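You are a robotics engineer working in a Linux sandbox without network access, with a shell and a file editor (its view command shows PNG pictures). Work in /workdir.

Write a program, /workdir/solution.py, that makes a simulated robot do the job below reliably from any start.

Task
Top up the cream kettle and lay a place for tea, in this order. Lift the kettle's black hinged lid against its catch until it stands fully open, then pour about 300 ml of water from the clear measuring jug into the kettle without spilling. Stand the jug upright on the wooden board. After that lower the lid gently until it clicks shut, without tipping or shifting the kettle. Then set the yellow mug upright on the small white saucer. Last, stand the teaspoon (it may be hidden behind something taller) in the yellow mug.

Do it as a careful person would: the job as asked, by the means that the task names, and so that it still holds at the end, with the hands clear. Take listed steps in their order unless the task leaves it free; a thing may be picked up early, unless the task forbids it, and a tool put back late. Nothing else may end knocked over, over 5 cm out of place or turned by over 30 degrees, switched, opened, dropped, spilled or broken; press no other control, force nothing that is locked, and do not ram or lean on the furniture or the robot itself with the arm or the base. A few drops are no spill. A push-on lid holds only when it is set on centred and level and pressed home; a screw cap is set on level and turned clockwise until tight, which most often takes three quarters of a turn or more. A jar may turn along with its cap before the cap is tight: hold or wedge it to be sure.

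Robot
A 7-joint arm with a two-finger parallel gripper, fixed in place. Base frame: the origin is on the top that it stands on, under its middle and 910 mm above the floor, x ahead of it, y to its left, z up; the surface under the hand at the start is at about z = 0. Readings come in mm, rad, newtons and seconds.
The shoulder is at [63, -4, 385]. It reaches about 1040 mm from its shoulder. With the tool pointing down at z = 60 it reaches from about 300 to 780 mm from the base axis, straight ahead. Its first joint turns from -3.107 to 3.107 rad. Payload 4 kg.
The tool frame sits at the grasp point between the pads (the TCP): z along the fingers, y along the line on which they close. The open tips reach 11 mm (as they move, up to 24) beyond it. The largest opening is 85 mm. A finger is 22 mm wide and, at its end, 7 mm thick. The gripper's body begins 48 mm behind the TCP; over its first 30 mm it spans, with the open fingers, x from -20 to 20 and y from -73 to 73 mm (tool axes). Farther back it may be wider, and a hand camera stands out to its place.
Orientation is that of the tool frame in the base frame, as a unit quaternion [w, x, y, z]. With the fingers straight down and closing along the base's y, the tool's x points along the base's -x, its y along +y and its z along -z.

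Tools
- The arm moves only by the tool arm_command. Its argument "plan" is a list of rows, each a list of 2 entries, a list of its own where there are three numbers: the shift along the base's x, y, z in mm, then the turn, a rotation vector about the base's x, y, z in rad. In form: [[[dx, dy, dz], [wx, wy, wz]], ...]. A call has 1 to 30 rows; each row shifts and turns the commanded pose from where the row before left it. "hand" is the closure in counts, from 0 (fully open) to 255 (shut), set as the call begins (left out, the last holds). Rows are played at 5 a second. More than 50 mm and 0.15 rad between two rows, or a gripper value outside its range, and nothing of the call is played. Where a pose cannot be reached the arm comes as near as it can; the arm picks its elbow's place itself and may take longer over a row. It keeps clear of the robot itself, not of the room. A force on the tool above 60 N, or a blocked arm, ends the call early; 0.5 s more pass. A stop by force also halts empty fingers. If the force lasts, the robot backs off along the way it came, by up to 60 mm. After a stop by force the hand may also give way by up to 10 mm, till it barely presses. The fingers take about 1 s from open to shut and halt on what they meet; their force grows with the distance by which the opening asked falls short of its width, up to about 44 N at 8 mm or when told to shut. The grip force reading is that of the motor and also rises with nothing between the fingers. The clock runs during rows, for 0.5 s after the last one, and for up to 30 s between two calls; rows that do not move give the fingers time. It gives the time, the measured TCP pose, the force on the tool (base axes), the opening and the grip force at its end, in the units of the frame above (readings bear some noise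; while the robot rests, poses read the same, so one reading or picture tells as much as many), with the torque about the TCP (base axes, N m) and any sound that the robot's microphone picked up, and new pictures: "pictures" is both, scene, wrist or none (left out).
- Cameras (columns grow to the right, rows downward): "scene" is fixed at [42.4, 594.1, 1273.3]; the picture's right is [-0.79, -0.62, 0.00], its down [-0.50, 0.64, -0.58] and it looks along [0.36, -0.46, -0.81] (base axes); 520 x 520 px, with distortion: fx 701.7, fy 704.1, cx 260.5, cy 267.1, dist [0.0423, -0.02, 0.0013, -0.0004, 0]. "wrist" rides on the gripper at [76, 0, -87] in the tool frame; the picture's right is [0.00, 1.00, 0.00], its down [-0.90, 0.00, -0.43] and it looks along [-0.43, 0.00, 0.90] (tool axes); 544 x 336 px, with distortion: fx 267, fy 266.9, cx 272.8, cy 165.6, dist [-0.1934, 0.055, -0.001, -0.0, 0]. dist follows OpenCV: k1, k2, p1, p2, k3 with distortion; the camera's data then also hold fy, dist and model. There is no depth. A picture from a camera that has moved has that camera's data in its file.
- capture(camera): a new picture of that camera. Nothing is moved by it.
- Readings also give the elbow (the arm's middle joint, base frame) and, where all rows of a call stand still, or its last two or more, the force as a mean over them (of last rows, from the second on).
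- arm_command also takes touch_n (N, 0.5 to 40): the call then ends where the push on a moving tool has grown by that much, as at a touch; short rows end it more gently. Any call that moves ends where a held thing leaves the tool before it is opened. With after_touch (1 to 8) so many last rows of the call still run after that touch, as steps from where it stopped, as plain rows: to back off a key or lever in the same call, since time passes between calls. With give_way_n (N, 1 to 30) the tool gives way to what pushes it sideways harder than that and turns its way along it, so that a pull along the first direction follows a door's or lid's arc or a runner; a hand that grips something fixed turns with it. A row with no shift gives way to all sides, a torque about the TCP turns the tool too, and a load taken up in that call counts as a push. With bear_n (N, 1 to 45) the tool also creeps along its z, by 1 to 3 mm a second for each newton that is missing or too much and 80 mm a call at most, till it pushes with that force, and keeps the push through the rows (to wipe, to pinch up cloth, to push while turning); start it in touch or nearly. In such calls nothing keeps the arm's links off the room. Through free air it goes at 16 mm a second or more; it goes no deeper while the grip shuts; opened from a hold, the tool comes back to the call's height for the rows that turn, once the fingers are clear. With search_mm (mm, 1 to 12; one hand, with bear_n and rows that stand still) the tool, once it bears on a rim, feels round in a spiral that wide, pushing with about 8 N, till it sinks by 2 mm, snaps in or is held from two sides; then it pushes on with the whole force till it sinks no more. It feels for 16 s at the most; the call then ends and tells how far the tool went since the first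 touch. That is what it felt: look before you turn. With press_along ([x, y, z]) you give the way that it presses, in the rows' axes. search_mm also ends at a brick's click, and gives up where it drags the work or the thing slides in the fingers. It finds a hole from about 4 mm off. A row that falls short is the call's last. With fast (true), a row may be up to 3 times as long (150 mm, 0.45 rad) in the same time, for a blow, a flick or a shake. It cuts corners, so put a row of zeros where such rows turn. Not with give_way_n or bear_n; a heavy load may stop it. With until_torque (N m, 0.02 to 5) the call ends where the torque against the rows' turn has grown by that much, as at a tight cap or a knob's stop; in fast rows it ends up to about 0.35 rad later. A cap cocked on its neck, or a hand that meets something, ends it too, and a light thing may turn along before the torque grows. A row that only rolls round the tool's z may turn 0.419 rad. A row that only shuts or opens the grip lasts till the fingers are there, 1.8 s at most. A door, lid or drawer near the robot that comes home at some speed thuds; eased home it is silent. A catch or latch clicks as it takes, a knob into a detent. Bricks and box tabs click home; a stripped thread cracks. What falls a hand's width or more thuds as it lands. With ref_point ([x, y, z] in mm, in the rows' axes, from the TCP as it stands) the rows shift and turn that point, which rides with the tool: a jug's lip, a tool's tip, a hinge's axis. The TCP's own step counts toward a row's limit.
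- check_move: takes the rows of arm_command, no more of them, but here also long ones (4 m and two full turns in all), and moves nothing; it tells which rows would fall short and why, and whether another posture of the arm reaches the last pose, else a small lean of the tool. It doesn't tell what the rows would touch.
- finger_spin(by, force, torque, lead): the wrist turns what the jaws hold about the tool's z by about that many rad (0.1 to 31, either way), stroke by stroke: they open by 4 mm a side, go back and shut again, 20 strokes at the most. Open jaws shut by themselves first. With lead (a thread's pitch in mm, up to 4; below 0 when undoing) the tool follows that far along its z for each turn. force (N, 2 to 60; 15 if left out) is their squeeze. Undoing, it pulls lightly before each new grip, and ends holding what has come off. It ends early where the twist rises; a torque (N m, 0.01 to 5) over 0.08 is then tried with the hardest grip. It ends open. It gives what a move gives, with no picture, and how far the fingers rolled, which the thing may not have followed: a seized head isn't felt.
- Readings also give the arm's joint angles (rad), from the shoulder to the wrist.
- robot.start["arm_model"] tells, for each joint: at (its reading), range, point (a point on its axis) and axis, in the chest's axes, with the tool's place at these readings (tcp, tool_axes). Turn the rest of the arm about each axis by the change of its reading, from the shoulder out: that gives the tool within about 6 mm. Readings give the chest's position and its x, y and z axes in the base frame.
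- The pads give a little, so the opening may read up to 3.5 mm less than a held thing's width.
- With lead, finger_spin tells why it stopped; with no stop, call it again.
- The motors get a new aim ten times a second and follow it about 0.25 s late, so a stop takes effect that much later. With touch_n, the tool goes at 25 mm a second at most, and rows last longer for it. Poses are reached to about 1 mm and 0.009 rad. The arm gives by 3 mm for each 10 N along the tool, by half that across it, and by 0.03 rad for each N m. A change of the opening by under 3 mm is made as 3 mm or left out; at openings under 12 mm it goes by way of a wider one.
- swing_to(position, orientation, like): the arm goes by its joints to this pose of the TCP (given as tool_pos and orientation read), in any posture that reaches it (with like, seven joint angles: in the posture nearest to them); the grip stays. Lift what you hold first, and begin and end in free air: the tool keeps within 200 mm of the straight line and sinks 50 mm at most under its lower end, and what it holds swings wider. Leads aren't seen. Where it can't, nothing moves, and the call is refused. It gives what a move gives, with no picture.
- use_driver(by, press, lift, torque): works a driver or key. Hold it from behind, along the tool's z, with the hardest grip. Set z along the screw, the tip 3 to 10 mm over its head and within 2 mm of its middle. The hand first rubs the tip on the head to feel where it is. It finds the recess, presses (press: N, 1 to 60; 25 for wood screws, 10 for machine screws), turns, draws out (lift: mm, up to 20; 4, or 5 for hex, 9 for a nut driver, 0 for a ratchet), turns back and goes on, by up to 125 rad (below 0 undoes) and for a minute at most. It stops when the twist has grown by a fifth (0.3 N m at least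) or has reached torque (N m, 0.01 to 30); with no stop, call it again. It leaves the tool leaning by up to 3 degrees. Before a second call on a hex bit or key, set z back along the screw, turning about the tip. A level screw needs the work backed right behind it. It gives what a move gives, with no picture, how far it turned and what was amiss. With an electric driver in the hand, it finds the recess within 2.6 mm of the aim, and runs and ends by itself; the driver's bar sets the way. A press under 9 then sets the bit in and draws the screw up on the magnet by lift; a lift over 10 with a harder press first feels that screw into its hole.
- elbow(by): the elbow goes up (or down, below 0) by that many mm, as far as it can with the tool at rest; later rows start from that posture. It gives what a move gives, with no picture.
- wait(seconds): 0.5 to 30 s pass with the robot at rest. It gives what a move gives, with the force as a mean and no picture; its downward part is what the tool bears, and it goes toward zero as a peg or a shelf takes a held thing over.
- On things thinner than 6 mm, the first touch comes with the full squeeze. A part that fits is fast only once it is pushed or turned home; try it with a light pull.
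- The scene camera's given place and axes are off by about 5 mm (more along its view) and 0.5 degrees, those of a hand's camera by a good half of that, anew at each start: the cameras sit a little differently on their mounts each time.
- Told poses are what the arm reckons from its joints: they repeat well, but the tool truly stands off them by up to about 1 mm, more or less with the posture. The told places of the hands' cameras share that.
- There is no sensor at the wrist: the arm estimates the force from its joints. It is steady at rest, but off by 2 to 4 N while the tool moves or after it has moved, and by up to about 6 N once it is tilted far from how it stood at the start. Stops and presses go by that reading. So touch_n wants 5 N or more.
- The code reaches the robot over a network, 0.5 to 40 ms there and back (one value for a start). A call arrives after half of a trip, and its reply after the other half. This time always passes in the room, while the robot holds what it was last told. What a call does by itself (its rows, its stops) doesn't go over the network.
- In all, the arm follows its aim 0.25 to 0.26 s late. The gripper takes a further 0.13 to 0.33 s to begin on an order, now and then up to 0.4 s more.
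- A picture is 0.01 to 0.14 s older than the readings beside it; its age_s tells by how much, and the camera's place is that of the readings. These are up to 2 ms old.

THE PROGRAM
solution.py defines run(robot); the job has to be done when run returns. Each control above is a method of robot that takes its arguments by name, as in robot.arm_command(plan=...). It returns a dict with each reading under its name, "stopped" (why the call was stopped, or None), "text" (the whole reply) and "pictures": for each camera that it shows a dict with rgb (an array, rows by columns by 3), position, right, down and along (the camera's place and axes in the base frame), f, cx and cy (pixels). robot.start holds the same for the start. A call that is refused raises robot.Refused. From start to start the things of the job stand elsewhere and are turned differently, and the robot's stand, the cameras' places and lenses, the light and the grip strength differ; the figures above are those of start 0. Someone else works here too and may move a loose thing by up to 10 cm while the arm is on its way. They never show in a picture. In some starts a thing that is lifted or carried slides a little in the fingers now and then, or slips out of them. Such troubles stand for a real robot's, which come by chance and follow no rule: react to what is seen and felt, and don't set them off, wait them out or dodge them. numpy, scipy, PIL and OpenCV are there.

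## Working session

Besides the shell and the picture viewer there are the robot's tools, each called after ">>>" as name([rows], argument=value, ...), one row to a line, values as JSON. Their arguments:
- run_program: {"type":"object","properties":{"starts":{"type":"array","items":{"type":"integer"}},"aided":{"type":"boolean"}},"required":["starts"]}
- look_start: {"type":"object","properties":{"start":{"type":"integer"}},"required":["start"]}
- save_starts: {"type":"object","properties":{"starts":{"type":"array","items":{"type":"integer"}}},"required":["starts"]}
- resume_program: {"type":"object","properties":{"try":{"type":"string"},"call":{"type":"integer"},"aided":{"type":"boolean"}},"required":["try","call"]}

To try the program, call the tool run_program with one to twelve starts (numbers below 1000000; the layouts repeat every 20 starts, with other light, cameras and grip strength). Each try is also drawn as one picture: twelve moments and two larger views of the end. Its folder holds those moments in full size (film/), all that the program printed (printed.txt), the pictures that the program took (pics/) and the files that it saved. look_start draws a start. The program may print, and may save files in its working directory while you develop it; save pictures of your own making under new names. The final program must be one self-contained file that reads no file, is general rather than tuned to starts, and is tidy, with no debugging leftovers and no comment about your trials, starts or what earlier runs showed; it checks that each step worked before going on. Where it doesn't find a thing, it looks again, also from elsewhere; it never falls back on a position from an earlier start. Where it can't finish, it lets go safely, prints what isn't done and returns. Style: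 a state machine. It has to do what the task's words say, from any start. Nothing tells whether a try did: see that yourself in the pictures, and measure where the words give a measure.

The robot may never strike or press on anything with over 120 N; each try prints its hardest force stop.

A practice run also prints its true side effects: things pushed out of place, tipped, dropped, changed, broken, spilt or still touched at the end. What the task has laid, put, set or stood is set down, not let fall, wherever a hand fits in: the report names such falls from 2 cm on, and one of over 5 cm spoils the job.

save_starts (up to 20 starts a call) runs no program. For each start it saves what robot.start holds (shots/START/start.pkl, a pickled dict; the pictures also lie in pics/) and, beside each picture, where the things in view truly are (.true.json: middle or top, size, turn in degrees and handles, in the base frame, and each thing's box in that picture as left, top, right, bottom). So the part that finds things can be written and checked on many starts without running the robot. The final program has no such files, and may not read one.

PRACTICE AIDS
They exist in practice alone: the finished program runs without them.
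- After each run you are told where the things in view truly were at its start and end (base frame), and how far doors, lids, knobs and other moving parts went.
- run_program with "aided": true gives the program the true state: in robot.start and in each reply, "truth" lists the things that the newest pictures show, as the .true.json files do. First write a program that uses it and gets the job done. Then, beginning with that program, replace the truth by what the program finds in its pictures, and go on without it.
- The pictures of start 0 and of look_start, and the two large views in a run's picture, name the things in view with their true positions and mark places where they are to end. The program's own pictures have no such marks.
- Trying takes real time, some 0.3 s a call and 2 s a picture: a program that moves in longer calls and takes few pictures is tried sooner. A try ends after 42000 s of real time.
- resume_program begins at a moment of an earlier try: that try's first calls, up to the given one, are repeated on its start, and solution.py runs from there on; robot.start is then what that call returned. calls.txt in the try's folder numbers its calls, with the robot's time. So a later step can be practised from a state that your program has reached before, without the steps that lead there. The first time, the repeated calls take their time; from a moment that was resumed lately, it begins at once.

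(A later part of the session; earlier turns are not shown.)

>>> run_program(starts=[70,79,60,61,63,64,65,66])

```text
start 70: the program ran to its end; ended at 476 s after 224 calls; force stops 0; side effects: none; picture: runs/023_start70/film.png
truly, at the start (base frame, mm): kettle lid middle [627.0, -67.0, 199.0], turned to -0.0 degrees (shut 0.0, open 82.0); measuring jug middle [399.0, 170.0, 73.0], turned 40.0 degrees; kettle middle [628.0, -39.0, 98.0], turned 90.0 degrees; board top [380.0, -80.0, 14.0], turned 0.0 degrees; mug middle [631.0, -230.0, 48.0], turned -145.0 degrees; saucer top [805.0, -163.0, 6.0], turned 88.0 degrees; teaspoon middle [659.0, 193.0, 7.0], turned -19.0 degrees; dish soap cap middle [193.0, -224.0, 183.0], turned -110.0 degrees
truly, at the end (base frame, mm): kettle lid middle [628.0, -67.0, 199.0], turned to -0.0 degrees (shut 0.0, open 82.0); measuring jug middle [394.0, -78.0, 87.0], turned -4.0 degrees; kettle middle [629.0, -39.0, 98.0], turned 89.0 degrees; mug middle [788.0, -168.0, 54.0], turned -163.0 degrees; saucer top [805.0, -163.0, 6.0], turned 88.0 degrees; teaspoon middle [818.0, -154.0, 74.0], turned -149.0 degrees; mug yellow top [805.0, -162.0, 13.0], turned -163.0 degrees; saucer middle [805.0, -163.0, 10.0], turned 88.0 degrees; kettle switch middle [726.0, -16.0, 22.0], turned to 0.0 degrees (shut 0.0, open 14.0); cereal bowl middle [800.0, -360.0, 34.0], turned 0.0 degrees; kettle base middle [862.0, 20.0, 12.0], turned 0.0 degrees; ramekin middle [615.0, -430.0, 23.0], turned 0.0 degrees; dish rack middle [1150.0, -260.0, 63.0], turned 0.0 degrees; kettle base cord middle [906.0, 196.0, 6.0]; wooden board middle [380.0, -80.0, 7.0], turned 0.0 degrees
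truly, parts that move: kettle lid turns from 0 (shut) to 82 (open) degrees: -0 at the start, -0 to 82 on the way, -0 at the end; tap lever turns from 0 (shut) to 40 (open) degrees: 0 at the start, 0 to 0 on the way, 0 at the end; kettle switch turns from 0 (shut) to 14 (open) degrees: -0 at the start, -0 to -0 on the way, 0 at the end; tap temperature dial turns from 0 (shut) to 60 (open) degrees: 0 at the start, 0 to 0 on the way, 0 at the end
glance [('ke', 0.95), ('ju', 0.74), ('ke', 0.68), ('mu', 0.93), ('sp', 0.92), ('sp', 0.85)]
done 6 t 476.1 ml [382, 381, 61] lid [76.8, 0.6]

start 79: the program ran to its end; ended at 452 s after 225 calls; force stops 0; side effects: none; picture: runs/023_start79/film.png
truly, at the start (base frame, mm): kettle lid middle [594.0, -20.0, 199.0], turned to -0.0 degrees (shut 0.0, open 82.0); measuring jug middle [380.0, 176.0, 73.0], turned 21.0 degrees; kettle middle [593.0, -48.0, 98.0], turned -92.0 degrees; board top [395.0, -79.0, 14.0], turned -90.0 degrees; mug middle [657.0, -278.0, 48.0], turned -117.0 degrees; saucer top [900.0, -188.0, 6.0], turned 179.0 degrees; teaspoon middle [664.0, 235.0, 7.0], turned 13.0 degrees; mug yellow top [665.0, -262.0, 7.0], turned -117.0 degrees
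truly, at the end (base frame, mm): kettle lid middle [595.0, -22.0, 199.0], turned to -0.0 degrees (shut 0.0, open 82.0); measuring jug middle [390.0, -22.0, 87.0], turned 33.0 degrees; kettle middle [593.0, -50.0, 98.0], turned -93.0 degrees; board top [395.0, -79.0, 14.0], turned -90.0 degrees; mug middle [891.0, -204.0, 54.0], turned -121.0 degrees; saucer top [900.0, -188.0, 6.0], turned 179.0 degrees; teaspoon middle [927.0, -183.0, 80.0], turned -178.0 degrees; mug yellow top [900.0, -188.0, 13.0], turned -121.0 degrees; saucer middle [900.0, -188.0, 10.0], turned 179.0 degrees; cereal bowl middle [850.0, -360.0, 34.0], turned 0.0 degrees; kettle base middle [912.0, 20.0, 12.0], turned 0.0 degrees; ramekin middle [665.0, -430.0, 23.0], turned 0.0 degrees; dish rack middle [1200.0, -260.0, 63.0], turned 0.0 degrees; kettle switch middle [495.0, -68.0, 22.0], turned to 0.0 degrees (shut 0.0, open 14.0)
truly, parts that move: kettle lid turns from 0 (shut) to 82 (open) degrees: -0 at the start, -0 to 82 on the way, -0 at the end; kettle switch turns from 0 (shut) to 14 (open) degrees: -0 at the start, -0 to -0 on the way, 0 at the end; tap lever turns from 0 (shut) to 40 (open) degrees: 0 at the start, 0 to 0 on the way, 0 at the end; tap temperature dial turns from 0 (shut) to 60 (open) degrees: 0 at the start, 0 to 0 on the way, 0 at the end
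take_spoon: the spoon is gone from under the fingers
glance [('ke', 0.82), ('ju', 0.64), ('ke', 0.61), ('mu', 0.71), ('sp', 0.94), ('sp', 0.09), ('sp', 0.87)]
done 6 t 451.9 ml [402, 100] lid [83.9, 4.8]

start 60: the program ran to its end; ended at 512 s after 232 calls; force stops 0; side effects: none; picture: runs/023_start60/film.png
truly, at the start (base frame, mm): kettle lid middle [609.0, -27.0, 199.0], turned to -0.0 degrees (shut 0.0, open 82.0); measuring jug middle [374.0, 135.0, 73.0], turned 56.0 degrees; kettle middle [610.0, 1.0, 98.0], turned 90.0 degrees; board top [380.0, -130.0, 14.0], turned 0.0 degrees; mug middle [602.0, -219.0, 48.0], turned 145.0 degrees; saucer top [827.0, -240.0, 6.0], turned -84.0 degrees; teaspoon middle [579.0, 261.0, 7.0], turned -135.0 degrees; mug yellow top [617.0, -229.0, 7.0], turned 145.0 degrees; dish soap cap middle [193.0, -274.0, 183.0], turned -110.0 degrees; wooden board middle [380.0, -130.0, 7.0], turned 0.0 degrees; dish soap bottle middle [193.0, -274.0, 95.0], turned -110.0 degrees
truly, at the end (base frame, mm): kettle lid middle [610.0, -27.0, 199.0], turned to -0.0 degrees (shut 0.0, open 82.0); measuring jug middle [394.0, -133.0, 87.0], turned 2.0 degrees; kettle middle [610.0, 1.0, 98.0], turned 90.0 degrees; mug middle [837.0, -226.0, 54.0], turned 59.0 degrees; saucer top [827.0, -240.0, 6.0], turned -84.0 degrees; teaspoon middle [849.0, -244.0, 77.0], turned 178.0 degrees; mug yellow top [828.0, -242.0, 13.0], turned 59.0 degrees; saucer middle [827.0, -240.0, 10.0], turned -84.0 degrees; cereal bowl middle [800.0, -410.0, 34.0], turned 0.0 degrees; kettle base middle [862.0, -30.0, 12.0], turned 0.0 degrees; kettle switch middle [707.0, 24.0, 22.0], turned to 0.0 degrees (shut 0.0, open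 14.0); ramekin middle [615.0, -480.0, 23.0], turned 0.0 degrees; dish rack middle [1150.0, -310.0, 63.0], turned 0.0 degrees; kettle base cord middle [906.0, 146.0, 6.0]
truly, parts that move: kettle lid turns from 0 (shut) to 82 (open) degrees: -0 at the start, -0 to 81.8 on the way, -0 at the end; kettle switch turns from 0 (shut) to 14 (open) degrees: -0 at the start, -0 to -0 on the way, 0 at the end; tap temperature dial turns from 0 (shut) to 60 (open) degrees: 0 at the start, 0 to 0 on the way, 0 at the end; tap lever turns from 0 (shut) to 40 (open) degrees: 0 at the start, 0 to 0 on the way, 0 at the end
glance [('ke', 0.95), ('ju', 0.74), ('ke', 0.93), ('mu', 0.99), ('sp', 0.8), ('sp', 0.81)]
done 6 t 511.9 ml [405, 408, 103] lid [80.3, 0.5]

start 61: the program ran to its end; ended at 490 s after 228 calls; force stops 0; side effects: none; picture: runs/023_start61/film.png
truly, at the start (base frame, mm): kettle lid middle [687.0, 100.0, 199.0], turned to -0.0 degrees (shut 0.0, open 82.0); measuring jug middle [368.0, 208.0, 73.0], turned 126.0 degrees; kettle middle [694.0, 73.0, 98.0], turned -75.0 degrees; board top [430.0, -80.0, 14.0], turned 0.0 degrees; mug middle [707.0, -194.0, 48.0], turned 83.0 degrees; saucer top [850.0, -180.0, 6.0], turned 0.0 degrees; teaspoon middle [669.0, 308.0, 7.0], turned -142.0 degrees; dish soap cap middle [243.0, -224.0, 183.0], turned -110.0 degrees
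truly, at the end (base frame, mm): kettle lid middle [688.0, 100.0, 199.0], turned to -0.0 degrees (shut 0.0, open 82.0); measuring jug middle [444.0, -71.0, 87.0], turned 31.0 degrees; kettle middle [695.0, 73.0, 98.0], turned -76.0 degrees; mug middle [854.0, -161.0, 54.0], turned 75.0 degrees; saucer top [850.0, -180.0, 6.0], turned 0.0 degrees; teaspoon middle [868.0, -173.0, 76.0], turned -167.0 degrees; mug yellow top [850.0, -178.0, 13.0], turned 75.0 degrees; saucer middle [850.0, -180.0, 10.0], turned 0.0 degrees; cereal bowl middle [850.0, -360.0, 34.0], turned 0.0 degrees; kettle base middle [912.0, 20.0, 12.0], turned 0.0 degrees; ramekin middle [665.0, -430.0, 23.0], turned 0.0 degrees; dish rack middle [1200.0, -260.0, 63.0], turned 0.0 degrees; kettle base cord middle [956.0, 196.0, 6.0]
truly, parts that move: kettle lid turns from 0 (shut) to 82 (open) degrees: -0 at the start, -0 to 82 on the way, -0 at the end; kettle switch turns from 0 (shut) to 14 (open) degrees: -0 at the start, -0 to -0 on the way, 0 at the end; tap lever turns from 0 (shut) to 40 (open) degrees: 0 at the start, 0 to 0 on the way, 0 at the end; tap temperature dial turns from 0 (shut) to 60 (open) degrees: 0 at the start, 0 to 0 on the way, 0 at the end
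glance [('ke', 0.89), ('ju', 0.61), ('ju', 0.84), ('ke', 0.7), ('mu', 0.67), ('sp', 0.92), ('sp', 0.9)]
done 6 t 490.2 ml [396, 401, 72] lid [83.4, 5.3]

start 63: the program ran to its end; ended at 522 s after 248 calls; force stops 0; side effects: none; picture: runs/023_start63/film.png
truly, at the start (base frame, mm): kettle lid middle [630.0, -30.0, 199.0], turned to -0.0 degrees (shut 0.0, open 82.0); measuring jug middle [444.0, 75.0, 73.0], turned -97.0 degrees; kettle middle [630.0, -58.0, 98.0], turned -89.0 degrees; board top [380.0, -130.0, 14.0], turned 0.0 degrees; mug middle [639.0, -371.0, 48.0], turned -169.0 degrees; saucer top [800.0, -230.0, 6.0], turned 0.0 degrees; teaspoon middle [583.0, 218.0, 7.0], turned 12.0 degrees; mug yellow top [657.0, -368.0, 7.0], turned -169.0 degrees; kettle switch middle [534.0, -85.0, 22.0], turned to -0.0 degrees (shut 0.0, open 14.0)
truly, at the end (base frame, mm): kettle lid middle [629.0, -30.0, 199.0], turned to -0.0 degrees (shut 0.0, open 82.0); measuring jug middle [397.0, -126.0, 87.0], turned 14.0 degrees; kettle middle [630.0, -58.0, 98.0], turned -88.0 degrees; mug middle [784.0, -234.0, 54.0], turned -164.0 degrees; saucer top [800.0, -230.0, 6.0], turned 0.0 degrees; teaspoon middle [816.0, -224.0, 74.0], turned -165.0 degrees; mug yellow top [801.0, -229.0, 13.0], turned -164.0 degrees; saucer middle [800.0, -230.0, 10.0], turned 0.0 degrees; cereal bowl middle [800.0, -410.0, 34.0], turned 0.0 degrees; kettle base middle [862.0, -30.0, 12.0], turned 0.0 degrees; ramekin middle [615.0, -480.0, 23.0], turned 0.0 degrees; dish rack middle [1150.0, -310.0, 63.0], turned 0.0 degrees; wooden board middle [380.0, -130.0, 7.0], turned 0.0 degrees
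truly, parts that move: kettle lid turns from 0 (shut) to 82 (open) degrees: -0 at the start, -0 to 82 on the way, -0 at the end; kettle switch turns from 0 (shut) to 14 (open) degrees: -0 at the start, -0 to -0 on the way, 0 at the end; tap lever turns from 0 (shut) to 40 (open) degrees: 0 at the start, 0 to 0 on the way, 0 at the end; tap temperature dial turns from 0 (shut) to 60 (open) degrees: 0 at the start, 0 to 0 on the way, 0 at the end
glance [('ke', 0.96), ('ju', 0.97), ('ju', 0.77), ('ke', 0.67), ('mu', 0.81), ('sp', 0.96), ('sp', 0.9)]
done 6 t 522.0 ml [387, 388, 391, 77] lid [83.3, 2.3]

start 64: the program ran to its end; ended at 508 s after 253 calls; force stops 0; side effects: none; picture: runs/023_start64/film.png
truly, at the start (base frame, mm): kettle lid middle [659.0, -27.0, 199.0], turned to -0.0 degrees (shut 0.0, open 82.0); measuring jug middle [445.0, 197.0, 73.0], turned 167.0 degrees; kettle middle [660.0, 1.0, 98.0], turned 90.0 degrees; board top [453.0, -122.0, 14.0], turned 103.0 degrees; mug middle [679.0, -228.0, 48.0], turned 77.0 degrees; saucer top [850.0, -230.0, 6.0], turned 0.0 degrees; teaspoon middle [676.0, 237.0, 7.0], turned 40.0 degrees; wooden board middle [453.0, -122.0, 7.0], turned 103.0 degrees
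truly, at the end (base frame, mm): kettle lid middle [660.0, -27.0, 199.0], turned to -0.0 degrees (shut 0.0, open 82.0); measuring jug middle [440.0, -124.0, 87.0], turned 176.0 degrees; kettle middle [660.0, 1.0, 98.0], turned 90.0 degrees; mug middle [856.0, -214.0, 54.0], turned 60.0 degrees; saucer top [850.0, -230.0, 6.0], turned 0.0 degrees; teaspoon middle [871.0, -220.0, 79.0], turned -167.0 degrees; mug yellow top [847.0, -229.0, 13.0], turned 60.0 degrees; saucer middle [850.0, -230.0, 10.0], turned 0.0 degrees; cereal bowl middle [850.0, -410.0, 34.0], turned 0.0 degrees; kettle base middle [912.0, -30.0, 12.0], turned 0.0 degrees; kettle switch middle [757.0, 25.0, 22.0], turned to 0.0 degrees (shut 0.0, open 14.0); ramekin middle [665.0, -480.0, 23.0], turned 0.0 degrees; dish rack middle [1200.0, -310.0, 63.0], turned 0.0 degrees; wooden board middle [453.0, -122.0, 7.0], turned 103.0 degrees; kettle base cord middle [956.0, 146.0, 6.0]
truly, parts that move: kettle lid turns from 0 (shut) to 82 (open) degrees: -0 at the start, -0 to 82 on the way, -0 at the end; kettle switch turns from 0 (shut) to 14 (open) degrees: -0 at the start, -0 to -0 on the way, 0 at the end; tap lever turns from 0 (shut) to 40 (open) degrees: 0 at the start, 0 to 0 on the way, 0 at the end; tap temperature dial turns from 0 (shut) to 60 (open) degrees: 0 at the start, 0 to 0 on the way, 0 at the end; tap spout turns from 0 (shut) to -55 (open) degrees: 0 at the start, 0 to 0 on the way, 0 at the end
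take_spoon: the fingers missed their grip on the spoon
glance [('ke', 0.96), ('ju', 1.0), ('ju', 0.79), ('ke', 0.69), ('mu', 0.82), ('sp', 0.79), ('sp', 0.87), ('sp', 0.73)]
done 6 t 508.3 ml [414, 406, 121] lid [75.9, 0.6]

start 65: the program ran to its end; ended at 479 s after 230 calls; force stops 0; side effects: none; picture: runs/023_start65/film.png
truly, at the start (base frame, mm): kettle lid middle [709.0, 23.0, 199.0], turned to -0.0 degrees (shut 0.0, open 82.0); measuring jug middle [380.0, 128.0, 73.0], turned -28.0 degrees; kettle middle [710.0, 51.0, 98.0], turned 90.0 degrees; board top [480.0, -80.0, 14.0], turned 0.0 degrees; mug middle [723.0, -203.0, 48.0], turned -119.0 degrees; saucer top [900.0, -180.0, 6.0], turned 0.0 degrees; teaspoon middle [671.0, 316.0, 7.0], turned -45.0 degrees; dish soap cap middle [293.0, -224.0, 183.0], turned -110.0 degrees
truly, at the end (base frame, mm): kettle lid middle [709.0, 23.0, 199.0], turned to -0.0 degrees (shut 0.0, open 82.0); measuring jug middle [463.0, -82.0, 87.0], turned -179.0 degrees; kettle middle [710.0, 51.0, 98.0], turned 90.0 degrees; mug middle [892.0, -197.0, 54.0], turned -122.0 degrees; saucer top [900.0, -180.0, 6.0], turned 0.0 degrees; teaspoon middle [918.0, -180.0, 74.0], turned -167.0 degrees; mug yellow top [901.0, -181.0, 13.0], turned -122.0 degrees; saucer middle [900.0, -180.0, 10.0], turned 0.0 degrees; cereal bowl middle [900.0, -360.0, 34.0], turned 0.0 degrees; kettle base middle [962.0, 20.0, 12.0], turned 0.0 degrees; kettle switch middle [807.0, 75.0, 22.0], turned to 0.0 degrees (shut 0.0, open 14.0); ramekin middle [715.0, -430.0, 23.0], turned 0.0 degrees; dish rack middle [1250.0, -260.0, 63.0], turned 0.0 degrees
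truly, parts that move: kettle lid turns from 0 (shut) to 82 (open) degrees: -0 at the start, -0 to 82 on the way, -0 at the end; tap spout turns from 0 (shut) to -55 (open) degrees: 0 at the start, 0 to 0 on the way, 0 at the end; tap lever turns from 0 (shut) to 40 (open) degrees: 0 at the start, 0 to 0 on the way, 0 at the end; tap temperature dial turns from 0 (shut) to 60 (open) degrees: 0 at the start, 0 to 0 on the way, 0 at the end; kettle switch turns from 0 (shut) to 14 (open) degrees: -0 at the start, -0 to -0 on the way, 0 at the end
take_mug: the mug is gone from under the fingers
glance [('ke', 0.89), ('ju', 0.69), ('ke', 0.8), ('mu', 0.0), ('mu', 0.94), ('sp', 0.92)]
done 6 t 479.3 ml [392, 393, 86] lid [79.5, 0.6]

start 66: the program ran to its end; ended at 394 s after 191 calls; force stops 0; side effects: none; picture: runs/023_start66/film.png
truly, at the start (base frame, mm): kettle lid middle [690.0, 81.0, 199.0], turned to -0.0 degrees (shut 0.0, open 82.0); measuring jug middle [368.0, 196.0, 73.0], turned -135.0 degrees; kettle middle [684.0, 109.0, 98.0], turned 102.0 degrees; board top [363.0, -65.0, 14.0], turned 7.0 degrees; mug middle [690.0, -166.0, 48.0], turned 76.0 degrees; saucer top [850.0, -180.0, 6.0], turned 0.0 degrees; teaspoon middle [656.0, 299.0, 7.0], turned -25.0 degrees
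truly, at the end (base frame, mm): kettle lid middle [690.0, 82.0, 199.0], turned to -0.0 degrees (shut 0.0, open 82.0); measuring jug middle [347.0, -58.0, 87.0], turned 160.0 degrees; kettle middle [685.0, 109.0, 98.0], turned 102.0 degrees; mug middle [855.0, -164.0, 54.0], turned 69.0 degrees; saucer top [850.0, -180.0, 6.0], turned 0.0 degrees; teaspoon middle [867.0, -178.0, 76.0], turned -170.0 degrees; mug yellow top [848.0, -181.0, 13.0], turned 69.0 degrees; saucer middle [850.0, -180.0, 10.0], turned 0.0 degrees; cereal bowl middle [850.0, -360.0, 34.0], turned 0.0 degrees; kettle base middle [912.0, 20.0, 12.0], turned 0.0 degrees; ramekin middle [665.0, -430.0, 23.0], turned 0.0 degrees; kettle switch middle [774.0, 152.0, 22.0], turned to 0.0 degrees (shut 0.0, open 14.0); dish rack middle [1200.0, -260.0, 63.0], turned 0.0 degrees; kettle base cord middle [956.0, 196.0, 6.0]
truly, parts that move: kettle lid turns from 0 (shut) to 82 (open) degrees: -0 at the start, -0 to 82 on the way, -0 at the end; tap lever turns from 0 (shut) to 40 (open) degrees: 0 at the start, 0 to 0 on the way, 0 at the end; tap temperature dial turns from 0 (shut) to 60 (open) degrees: 0 at the start, 0 to 0 on the way, 0 at the end; tap spout turns from 0 (shut) to -55 (open) degrees: 0 at the start, 0 to 0 on the way, 0 at the end; kettle switch turns from 0 (shut) to 14 (open) degrees: -0 at the start, -0 to -0 on the way, 0 at the end
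glance [('ke', 0.93), ('ju', 0.84), ('ke', 0.74), ('mu', 0.95), ('sp', 0.9)]
done 6 t 394.3 ml [395, 72] lid [79.0, 1.6]
```

```bash
cd /workdir && ls && wc -l src/*.py && ls dev && ls -d */ | head -30
```

```text
dev
pics
runs
shots
solution.py
src
start0
view
  126 src/10_head.py
  148 src/20_arm.py
  208 src/30_motion.py
  203 src/35_sight.py
  144 src/36_shapes.py
  241 src/40_eyes.py
  146 src/50_moves.py
  382 src/60_job.py
 1598 total
acc.py
b.sh
ba.py
base0.py
c1.py
cal.py
calls.py
data.py
e1.py
e2.py
e3.py
e4.py
ed.py
ehead.py
ends.py
err.py
fake.py
fall.py
gauge.py
geo.py
kin0.py
lg.py
log.py
mont.py
mont2.py
off.py
p1.py
pour.py
regrip.py
rematch.py
replay.py
res.py
show.py
summ.py
t.py
weigh.py
why.py
wl.py
x1.py
x2.py
x3.py
x4.py
dev/
pics/
runs/
shots/
src/
start0/
view/
```

```bash
cd /workdir && cat src/10_head.py src/20_arm.py src/30_motion.py
```

```text
"""Top up the kettle and lay a place for tea.

A state machine takes the steps in order. Each step looks for its things, plans a grip that
the arm can carry through, acts, and checks the outcome before the next step begins.
Lengths are in mm and angles in rad. A pose is a 4 x 4 matrix in the base frame. A thing's own
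frame stands on the counter under its body's axis, with x toward its handle (the spoon: its bowl).
"""
import copy
import itertools
from collections import Counter
from collections.abc import Callable
from dataclasses import dataclass

import cv2
import numpy as np
from scipy import ndimage, optimize
from scipy.spatial.transform import Rotation

X, Y, Z = np.eye(3)
deg = np.radians

LID_PIVOT = np.array([62.0, 0, 199])
LID_OPEN = deg(82)
KNOB = np.array([-13.0, 0, 222])
KNOB_WIDTH = 24
JUG_LIP = np.array([-72.0, 0, 144])
JUG_KEEPS = {84: 5, 81: 25, 74: 73, 68.6: 115, 64: 165, 60: 240, 52: 410, 35: 750}  # ml that stay at each tilt
JUG_HOLDS = {8: 0, 11.5: 25, 15.7: 51, 19.7: 73, 53: 383, 67: 500, 95.5: 750}  # ml under each height of the surface
BOARD_Z = 14
MUG_FLOOR_Z = 7
SPOON_TIP = np.array([69.0, 0, 7])
SPOON_WIDTH = 6
SAUCER_Z = 6
POUR_ML = 300


class Trouble(Exception):
    """A step did not go as planned."""


class NoWay(Trouble):
    """The arm has no way to do what is asked."""


# ---------------------------------------------------------------- poses

def unit(v):
    return v / np.linalg.norm(v, axis=-1, keepdims=True)


def shift(v):
    pose = np.eye(4)
    pose[:3, 3] = v
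    return pose


def turn(axis, angle, about=np.zeros(3)):
    pose = np.eye(4)
    pose[:3, :3] = cv2.Rodrigues(np.asarray(axis, float) * angle)[0]
    pose[:3, 3] = about - pose[:3, :3] @ about
    return pose


def stand(x, y, yaw=0.0, z=0.0):
    return shift([x, y, z]) @ turn(Z, yaw)


HALF_TURN = turn(Z, np.pi)


def apply(pose, points):
    return np.asarray(points) @ pose[:3, :3].T + pose[:3, 3]


def yaw_of(pose):
    return np.arctan2(pose[1, 0], pose[0, 0])


def wrap(angle):
    return (angle + np.pi) % (2 * np.pi) - np.pi


def rotation_between(a, b):
    """The rotation vector, in base axes, that turns pose a into pose b."""
    return Rotation.from_matrix(b[..., :3, :3] @ np.swapaxes(a[..., :3, :3], -1, -2)).as_rotvec()


def gap(a, b):
    return np.linalg.norm(a[:3, 3] - b[:3, 3])


def between(a, b, count):
    """So many poses on the straight way from a to b, the last of them b."""
    t = np.arange(1, count + 1)[:, None] / count
    poses = np.tile(a, (count, 1, 1))
    poses[:, :3, :3] = Rotation.from_rotvec(t * rotation_between(a, b)).as_matrix() @ a[:3, :3]
    poses[:, :3, 3] += t * (b[:3, 3] - a[:3, 3])
    return list(poses)


def pinch(point, bearing, lean, flip, reach):
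    """The tool's pose for a level pinch at point, which lies reach along the fingers from the TCP.

    The wrist leans from the vertical toward bearing; flip puts the camera under it, not over it.
    """
    over = np.diag([-1.0, 1, -1, 1]) @ turn(Z, np.pi * flip)
    return shift(point) @ turn(Z, bearing) @ turn(Y, lean) @ over @ shift([0, 0, -reach])


def backed(pose, distance):
    return pose @ shift([0, 0, -distance])


def raised(pose, height):
    return shift([0, 0, height]) @ pose


def tip_reach(width):
    """How far the fingertips stand out beyond the TCP at this opening."""
    return np.sqrt(57 ** 2 - (width / 2 - 5.4) ** 2) - 32.5


def closure(width):
    return int(np.clip(round(np.interp(width, [0, 18.4, 52.4, 85], [255, 200, 100, 0])), 0, 255))


# ---------------------------------------------------------------- the arm

# Balls (x, y, z, radius) in the tool frame that cover the hand, and its open fingers.
HAND_BALLS = np.array([[0, 0, -75, 38], [0, 0, -120, 45], [0, 48, -62, 26], [0, -48, -62, 26],
                       [88, 0, -102, 28], [-48, 0, -120, 28], [58, 0, -172, 42]], float)
OPEN_HAND = np.r_[HAND_BALLS, [[0, 47, -2, 15], [0, -47, -2, 15], [0, 55, -30, 20], [0, -55, -30, 20]]]
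SHOULDER, WRIST_BEND, WRIST_ROLLS = np.eye(7)[1], np.eye(7)[5], np.eye(7)[4] + np.eye(7)[6]
WRIST_LENGTH = 310
LINK_RADIUS = 50
AMPLE_RESERVE, TIGHT_RESERVE = 0.2, 0.06  # how far plans keep from the joints' limits
CLUTTER = (0, 0, 5000, 195)
ROBOT_STAND = [(-60, 180, 35, 1200), (0, 130, 130, 110), (0, -20, 130, 110)]


def room(centres, radii, posts):
    """The least distance of each set of balls from upright posts. A post is (x, y, radius, height)."""
    least = np.full(centres.shape[:-2], np.inf)
    for x, y, radius, height in posts:
        aside = np.maximum(np.hypot(centres[..., 0] - x, centres[..., 1] - y) - radius, 0)
        least = np.minimum(least, (np.hypot(aside, np.maximum(centres[..., 2] - height, 0)) - radii).min(-1))
    return least


def bent_alike(a, b):
    """Whether the wrist is bent the same way in two postures."""
    return (a @ WRIST_BEND) * (b @ WRIST_BEND) > 0


class Arm:
    """The arm's kinematics, for many postures at once."""

    def __init__(self, start):
        model = start["arm_model"]
        axes, origin = np.array(start["chest axes"]).T, np.array(start["chest position"])
        self.home = np.array(model["at"])
        self.low, self.high = np.array(model["range"]).T
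        self.points = np.array(model["point"]) @ axes.T + origin
        self.axes = unit(np.array(model["axis"])) @ axes.T
        self.cross = np.array([np.cross(np.eye(3), axis) for axis in self.axes])
        self.tool = shift(axes @ model["tcp"] + origin)
        self.tool[:3, :3] = Rotation.from_matrix(axes @ np.array(model["tool_axes"]).T).as_matrix()
        self.foot = self.points[0, :2]
        self.reserve = AMPLE_RESERVE
        self.doubt, self.chance = 0, np.random.default_rng(0)

    def bearing(self, point):
        """The direction in which a point lies from the arm's foot."""
        return np.arctan2(point[..., 1] - self.foot[1], point[..., 0] - self.foot[0])

    def forward(self, q):
        """Tool poses, joint places and joint axes for the postures q (n x 7)."""
        rotation, offset = np.tile(np.eye(3), (len(q), 1, 1)), np.zeros((len(q), 3))
        places, axes = np.empty((2, len(q), 7, 3))
        for i, cross in enumerate(self.cross):
            places[:, i] = rotation @ self.points[i] + offset
            axes[:, i] = rotation @ self.axes[i]
            angle = (q[:, i] - self.home[i])[:, None, None]
            rotation = rotation @ (np.eye(3) + np.sin(angle) * cross + (1 - np.cos(angle)) * (cross @ cross))
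            offset = places[:, i] - rotation @ self.points[i]
        moved = np.tile(np.eye(4), (len(q), 1, 1))
        moved[:, :3, :3], moved[:, :3, 3] = rotation, offset
        return moved @ self.tool, places, axes

    def settle(self, q, goals, rounds, elbow_up=0.0, slack=0.0):
        """Move the postures toward the goal poses; gives them and what is left of the way."""
        for _ in range(rounds):
            poses, places, axes = self.forward(q)
            error = np.c_[(goals - poses)[:, :3, 3] / 300, rotation_between(poses, goals)]
            columns = np.concatenate([np.cross(axes, poses[:, None, :3, 3] - places) / 300, axes], 2)
            jacobian = columns.transpose(0, 2, 1)
            wish = np.zeros_like(q)
            wish[:, 2] = -elbow_up * q[:, 2]
            rest = error[..., None] - jacobian @ wish[..., None]
            step = wish + (columns @ np.linalg.solve(jacobian @ columns + 1e-3 * np.eye(6), rest))[..., 0]
            step *= np.minimum(1, 0.5 / (np.abs(step).max(1, keepdims=True) + 1e-9))
            q = np.clip(q + step, self.low - slack, self.high + slack)
        return q, 300 * np.linalg.norm(error, axis=1)

    def postures(self, goals):
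        """Elbow-up postures for the goal poses, with the wrist bent either way, and the goal that each is for."""
        q = np.tile([0, 0.6, 0, 1.3, 0, 1.0, 0], (len(goals), 1))
        q[:, 0] = self.bearing(goals[:, :3, 3] - WRIST_LENGTH * goals[:, :3, 2])
        q, _ = self.settle(q, goals, 24, elbow_up=0.4, slack=10 * WRIST_ROLLS)
        owner = np.tile(np.arange(len(goals)), 2)
        q, error = self.settle(wrap(np.r_[q, q * (1 - 2 * WRIST_BEND) + np.pi * WRIST_ROLLS]), goals[owner], 4)
        keep = (error < 1) & (self.margin(q) > self.reserve)
        return q[keep], owner[keep]

    def margin(self, q):
        """How far the joints are from their limits, and the wrist from lying straight."""
        return np.minimum(np.minimum(q - self.low, self.high - q).min(-1), np.abs(q @ WRIST_BEND) - 0.08)

    def clearance(self, q, posts, balls):
        """The least distance of the arm and the tool's balls from the posts and from the robot itself."""
        poses, places, _ = self.forward(q)
        t = np.linspace(0, 1, 6)[:, None]
        links = [places[:, None, a] * (1 - t) + places[:, None, b] * t for a, b in ((2, 3), (3, 5), (5, 6))]
        tool = balls[:, :3] @ poses[:, :3, :3].transpose(0, 2, 1) + poses[:, None, :3, 3]
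        centres = np.concatenate(links + [tool], 1)
        radii = np.r_[np.full(18, LINK_RADIUS), balls[:, 3]]
        least = room(centres, radii, posts + ROBOT_STAND)
        own = np.hypot(*(centres[:, 12:, :2] - self.foot).T).T - radii[12:] - LINK_RADIUS
        return np.minimum(least, np.where(centres[:, 12:, 2] < 500, own, np.inf).min(1))

    def rate(self, q, paths, posts, balls):
        """Follow each path (n x k poses) from its posture; gives how well each goes (-inf: not at all)."""
        alive = np.arange(len(q))
        margin, clearance, effort = np.full(len(q), np.inf), np.full(len(q), np.inf), np.zeros(len(q))
        least_margin = np.minimum(self.reserve, self.margin(q) - 0.01)
        q = q.copy()
        for k in range(paths.shape[1]):
            moved, error = self.settle(q[alive], paths[alive, k], 4)
            step = np.abs(moved - q[alive]).max(1)
            smooth = (step < 1.2) & bent_alike(moved, q[alive]) & (np.abs(moved[:, 2]) < 1.3)
            effort[alive] += step
            q[alive] = moved
            margin[alive] = np.minimum(margin[alive], self.margin(moved))
            clearance[alive] = np.minimum(clearance[alive], self.clearance(moved, posts, balls))
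            alive = alive[smooth & (error < 3) & (margin > least_margin)[alive] & (clearance[alive] > 3)]
            if not len(alive):
                break
        score = np.full(len(q), -np.inf)
        awkward = np.maximum(np.abs(q[:, 2]) - 0.7, 0)
        score[alive] = (6 * np.minimum(margin, 0.35) + np.minimum(clearance, 40) / 20 - 0.1 * effort - awkward)[alive]
        return score, q

    def ranked(self, options, posts, balls=HAND_BALLS, start=None):
        """The options that the arm can carry out, best first, each with the posture to begin in.

        An option is a dict with a path (all of one length) and perhaps a cost. The more doubt
        there is after failed attempts, the more the order is shuffled, so that other options get their turn.
        """
        if not options:
            return []
        paths = np.array([option["path"] for option in options])
        if start is None:
            q, owner = self.postures(paths[:, 0])
        else:
            q, owner = np.tile(start, (len(paths), 1)), np.arange(len(paths))
        if not len(q):
            return []
        score, last = self.rate(q, paths[owner], posts, balls)
        score -= np.array([option.get("cost", 0) for option in options])[owner] + self.doubt * self.chance.random(len(q))
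        return [dict(options[owner[i]], posture=q[i], last=last[i], score=score[i], posts=posts, balls=balls)
                for i in np.argsort(-score) if np.isfinite(score[i])]



# ---------------------------------------------------------------- moving

FREE_PACE = (45.0, 0.14)
CARRY_PACE = (22.0, 0.08)
NEAR_PACE = (12.0, 0.05)
DRAG_PACE = (6.0, 0.06)
FINE_PACE = (4.0, 0.04)
TOUCH_PACE = (1.2, 0.015)
POUR_PACE = (3.0, 0.008)
STILL = [[0, 0, 0], [0, 0, 0]]


class Motion:
    """Drives the robot and keeps its latest readings."""

    def __init__(self, robot):
        self.robot = robot
        self.arm = Arm(robot.start)
        self.reading = robot.start
        self.load = None
        self.clicked = False

    @property
    def pose(self):
        pose = shift(self.reading["tool_pos"])
        pose[:3, :3] = Rotation.from_quat(np.roll(self.reading["orientation"], -1)).as_matrix()
        return pose

    @property
    def joints(self):
        return np.array(self.reading["joint angles"])

    @property
    def width(self):
        return self.reading["width"]

    @property
    def force(self):
        return np.array(self.reading["ft_force"])

    @property
    def balls(self):
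        """Balls that cover the hand, with its open fingers or with what they hold."""
        return OPEN_HAND if self.load is None else np.r_[HAND_BALLS, self.load]

    def command(self, rows, **options):
        self.reading = self.robot.arm_command(plan=rows, pictures="none", **options)
        self.clicked |= "click" in self.reading["text"]
        return self.reading["stopped"] or ("out of reach" if "out of reach" in self.reading["text"] else None)

    def rest(self, seconds=0.5):
        self.reading = self.robot.wait(seconds=seconds)

    def rows(self, path, pace):
        poses = [self.pose]
        for goal in path:
            steps = max(gap(poses[-1], goal) / pace[0], np.linalg.norm(rotation_between(poses[-1], goal)) / pace[1])
            poses += between(poses[-1], goal, max(1, int(np.ceil(steps))))
        return [[(b - a)[:3, 3].tolist(), rotation_between(a, b).tolist()] for a, b in zip(poses, poses[1:])]

    def passable(self, path):
        """Whether the robot itself finds the poses in reach, one after the other."""
        try:
            return "fall short" not in self.robot.check_move(plan=self.rows(path, (np.inf, np.inf)))["text"]
        except self.robot.Refused:
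            return False

    def glide(self, path, pace, **options):
        """Go through the poses; gives why the arm was stopped on the way, or None."""
        rows = self.rows(path, pace)
        for first in range(0, len(rows), 30):
            stopped = self.command(rows[first:first + 30], **options)
            if stopped:
                return stopped
        return None

    def go(self, path, pace, **options):
        stopped = self.glide(path, pace, **options)
        if stopped:
            raise Trouble(f"the arm was stopped: {stopped}")
        if gap(self.pose, path[-1]) > 8 or np.linalg.norm(rotation_between(self.pose, path[-1])) > 0.08:
            raise Trouble("the arm fell short of its goal")

    def open_to(self, width):
        self.command([STILL] * 3, hand=closure(width))

    def swing(self, posture, halvings=2):
        """Go by the joints to a posture high up, in shorter legs if the robot finds no way at once; gives whether it did."""
        pose = self.arm.forward(posture[None])[0][0]
        orientation = np.roll(Rotation.from_matrix(pose[:3, :3]).as_quat(), 1)
        try:
            self.reading = self.robot.swing_to(position=pose[:3, 3].tolist(), orientation=orientation.tolist(),
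                                               like=posture.tolist())
            return True
        except self.robot.Refused:
            legs = self.aloft((self.joints + posture) / 2), posture
            return halvings > 0 and all(self.swing(leg, halvings - 1) for leg in legs)

    def exits(self, posture):
        """Ways by the joints up from a posture: drawn back at the shoulder, or with the tool going straight up."""
        back = posture - 0.07 * np.arange(8)[:, None] * SHOULDER
        up, pose = [posture], self.arm.forward(posture[None])[0]
        for height in range(40, 241, 40):
            q, error = self.arm.settle(up[-1][None], raised(pose, height), 4)
            if error[0] > 3 or self.arm.margin(q)[0] < TIGHT_RESERVE:
                break
            up.append(q[0])
        return [back[:n] for n in (1, 3, 5, 8)] + [np.array(up[:n]) for n in (3, 5, 7) if n <= len(up)]

    def route(self, start, goal, posts):
        """Poses on a way by the joints between two postures that keeps high over the counter; none if it meets a post."""
        routes = []
        for out, into in itertools.product(self.exits(start), self.exits(goal)):
            across = np.linspace(out[-1], into[-1], 2 + int(np.abs(into[-1] - out[-1]).max() / 0.07))
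            q = np.r_[out, across[1:-1], into[::-1]]
            steps = 6 * np.arange(len(q))
            free, high = (self.arm.clearance(q, obstacles, self.balls) for obstacles in (posts, [CLUTTER]))
            if np.all(free > np.minimum(5, free[0] - 2 + steps)):
                lack = sum((np.minimum(50, np.minimum(clear[0] + steps, clear[-1] + steps[::-1])) - clear).max()
                           for clear in (free, high))
                routes.append((lack + len(q), q[1:]))
        return list(self.arm.forward(min(routes, key=lambda route: route[0])[1])[0]) if routes else []

    def way_in(self, option, posts):
        """The route down to where an option begins."""
        return self.route(self.aloft(option["posture"]), option["posture"], posts)

    def aloft(self, posture):
        """The posture drawn back at the shoulder till the hand is high above all things."""
        q = posture - np.arange(0, 1, 0.05)[:, None] * SHOULDER
        return q[np.argmax(np.minimum(self.arm.forward(q)[0][:, 2, 3], 420))]

    def goes_well(self, option, posture):
        """Whether the option's path goes about as well from this posture as from the one planned."""
        scores, _ = self.arm.rate(np.array([posture, option["posture"]]), np.array([option["path"]] * 2),
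                                  option["posts"], option["balls"])
        return scores[0] > scores[1] - 0.8 and ("uses" not in option or np.abs(posture - option["posture"]).max() < 0.2)

    def handiest(self, options):
        """The ranked options, with those moved forward that begin in a posture like the present one."""
        return sorted(options, key=lambda option: 0.3 * np.abs(option["posture"] - self.joints).max()
                      - bent_alike(option["posture"], self.joints) - option["score"])

    def reach(self, options, posts, onward=()):
        """Take the hand over the posts to where the best of the ranked options begins; gives that option.

        What the hand holds has to be able to go on from there to an option of each onward stage.
        """
        if not options:
            raise NoWay("it is out of the arm's reach")
        options = self.handiest(options)
        return self.travel(options, posts) if self.load is None else self.carry([options, *onward], posts + [CLUTTER])

    def travel(self, options, posts):
        """Go by rows if the arm then stands well for the option, else swing it round high up."""
        for option in options[:12]:
            route = self.route(self.joints, option["posture"], posts)
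            way = route and self.arm.ranked([dict(path=route)], [], start=self.joints)
            if not (way and self.goes_well(option, way[0]["last"]) and self.passable(route[::1 + len(route) // 30])):
                route = self.way_in(option, posts)
                if not route:
                    continue
                self.glide(self.route(self.joints, self.aloft(self.joints), posts) or [raised(self.pose, 200)], FREE_PACE)
                if not self.swing(self.aloft(option["posture"])):
                    continue
            self.go(route[:-1] + [option["path"][0]], FREE_PACE)
            return option
        raise NoWay("no free way there was found")

    def sweep(self, start, goal, more_turn, lift, spread):
        """Poses on a way round the arm's foot to the goal, which turns the tool about the vertical first of all."""
        t = np.linspace(0, 1, 17)[1:]
        wrists = np.array([pose[:3, 3] - WRIST_LENGTH * pose[:3, 2] for pose in (start, goal)])
        radii, bearings = np.hypot(*(wrists[:, :2] - self.arm.foot).T), self.arm.bearing(wrists)
        radius, bearing, height = (np.interp(t, [0, 1], ends) for ends in (radii, bearings, wrists[:, 2]))
        radius, height = radius + spread * np.sin(np.pi * t), height + lift * np.sin(np.pi * t)
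        yaw = yaw_of(goal @ np.linalg.inv(start)) + more_turn
        poses = np.array([turn(Z, share * yaw) @ pose
                          for share, pose in zip(t, between(start, turn(Z, -yaw) @ goal, len(t)))])
        poses[:, :3, 3] = WRIST_LENGTH * poses[:, :3, 2] + np.c_[
            self.arm.foot + radius[:, None] * np.c_[np.cos(bearing), np.sin(bearing)], height]
        return list(poses)

    def ways_to_carry(self, posture, stages, posts, balls):
        """Sweeps from a posture to options of the first stage, from which the later stages can be got to as well."""
        start = self.arm.forward(posture[None])[0][0]
        shapes = list(itertools.product((0, 2 * np.pi, -2 * np.pi), (0, 60, 130, 220), (0, -70, 70, 150)))
        alike = [option for option in stages[0] if bent_alike(option["posture"], posture)]
        for option in alike[:6] + sorted(alike[6:], key=lambda option: np.abs(option["posture"] - posture).max())[:6]:
            sweeps = self.arm.ranked([dict(path=self.sweep(start, option["path"][0], *shape), option=option,
                                           cost=(shape[1] + abs(shape[2])) / 80) for shape in shapes], posts, balls, posture)
            if not sweeps:
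                continue
            scores, _ = self.arm.rate(np.array([sweep["last"] for sweep in sweeps]), np.array([option["path"]] * len(sweeps)),
                                      option["posts"], option["balls"])
            way = sweeps[np.argmax(scores + [sweep["score"] for sweep in sweeps])]
            if np.isfinite(scores).any() and (not stages[1:] or any(self.ways_to_carry(way["last"], stages[1:], posts, balls))):
                yield way

    def carry(self, stages, posts):
        """Carry what is held, without tilting it on the way, to where an option of the first stage begins."""
        for way in self.ways_to_carry(self.joints, stages, posts, self.balls):
            if self.passable([*way["path"], *way["option"]["path"][1:]]):
                self.go(way["path"], CARRY_PACE)
                return way["option"]
        raise NoWay("no way to carry it was found")
```

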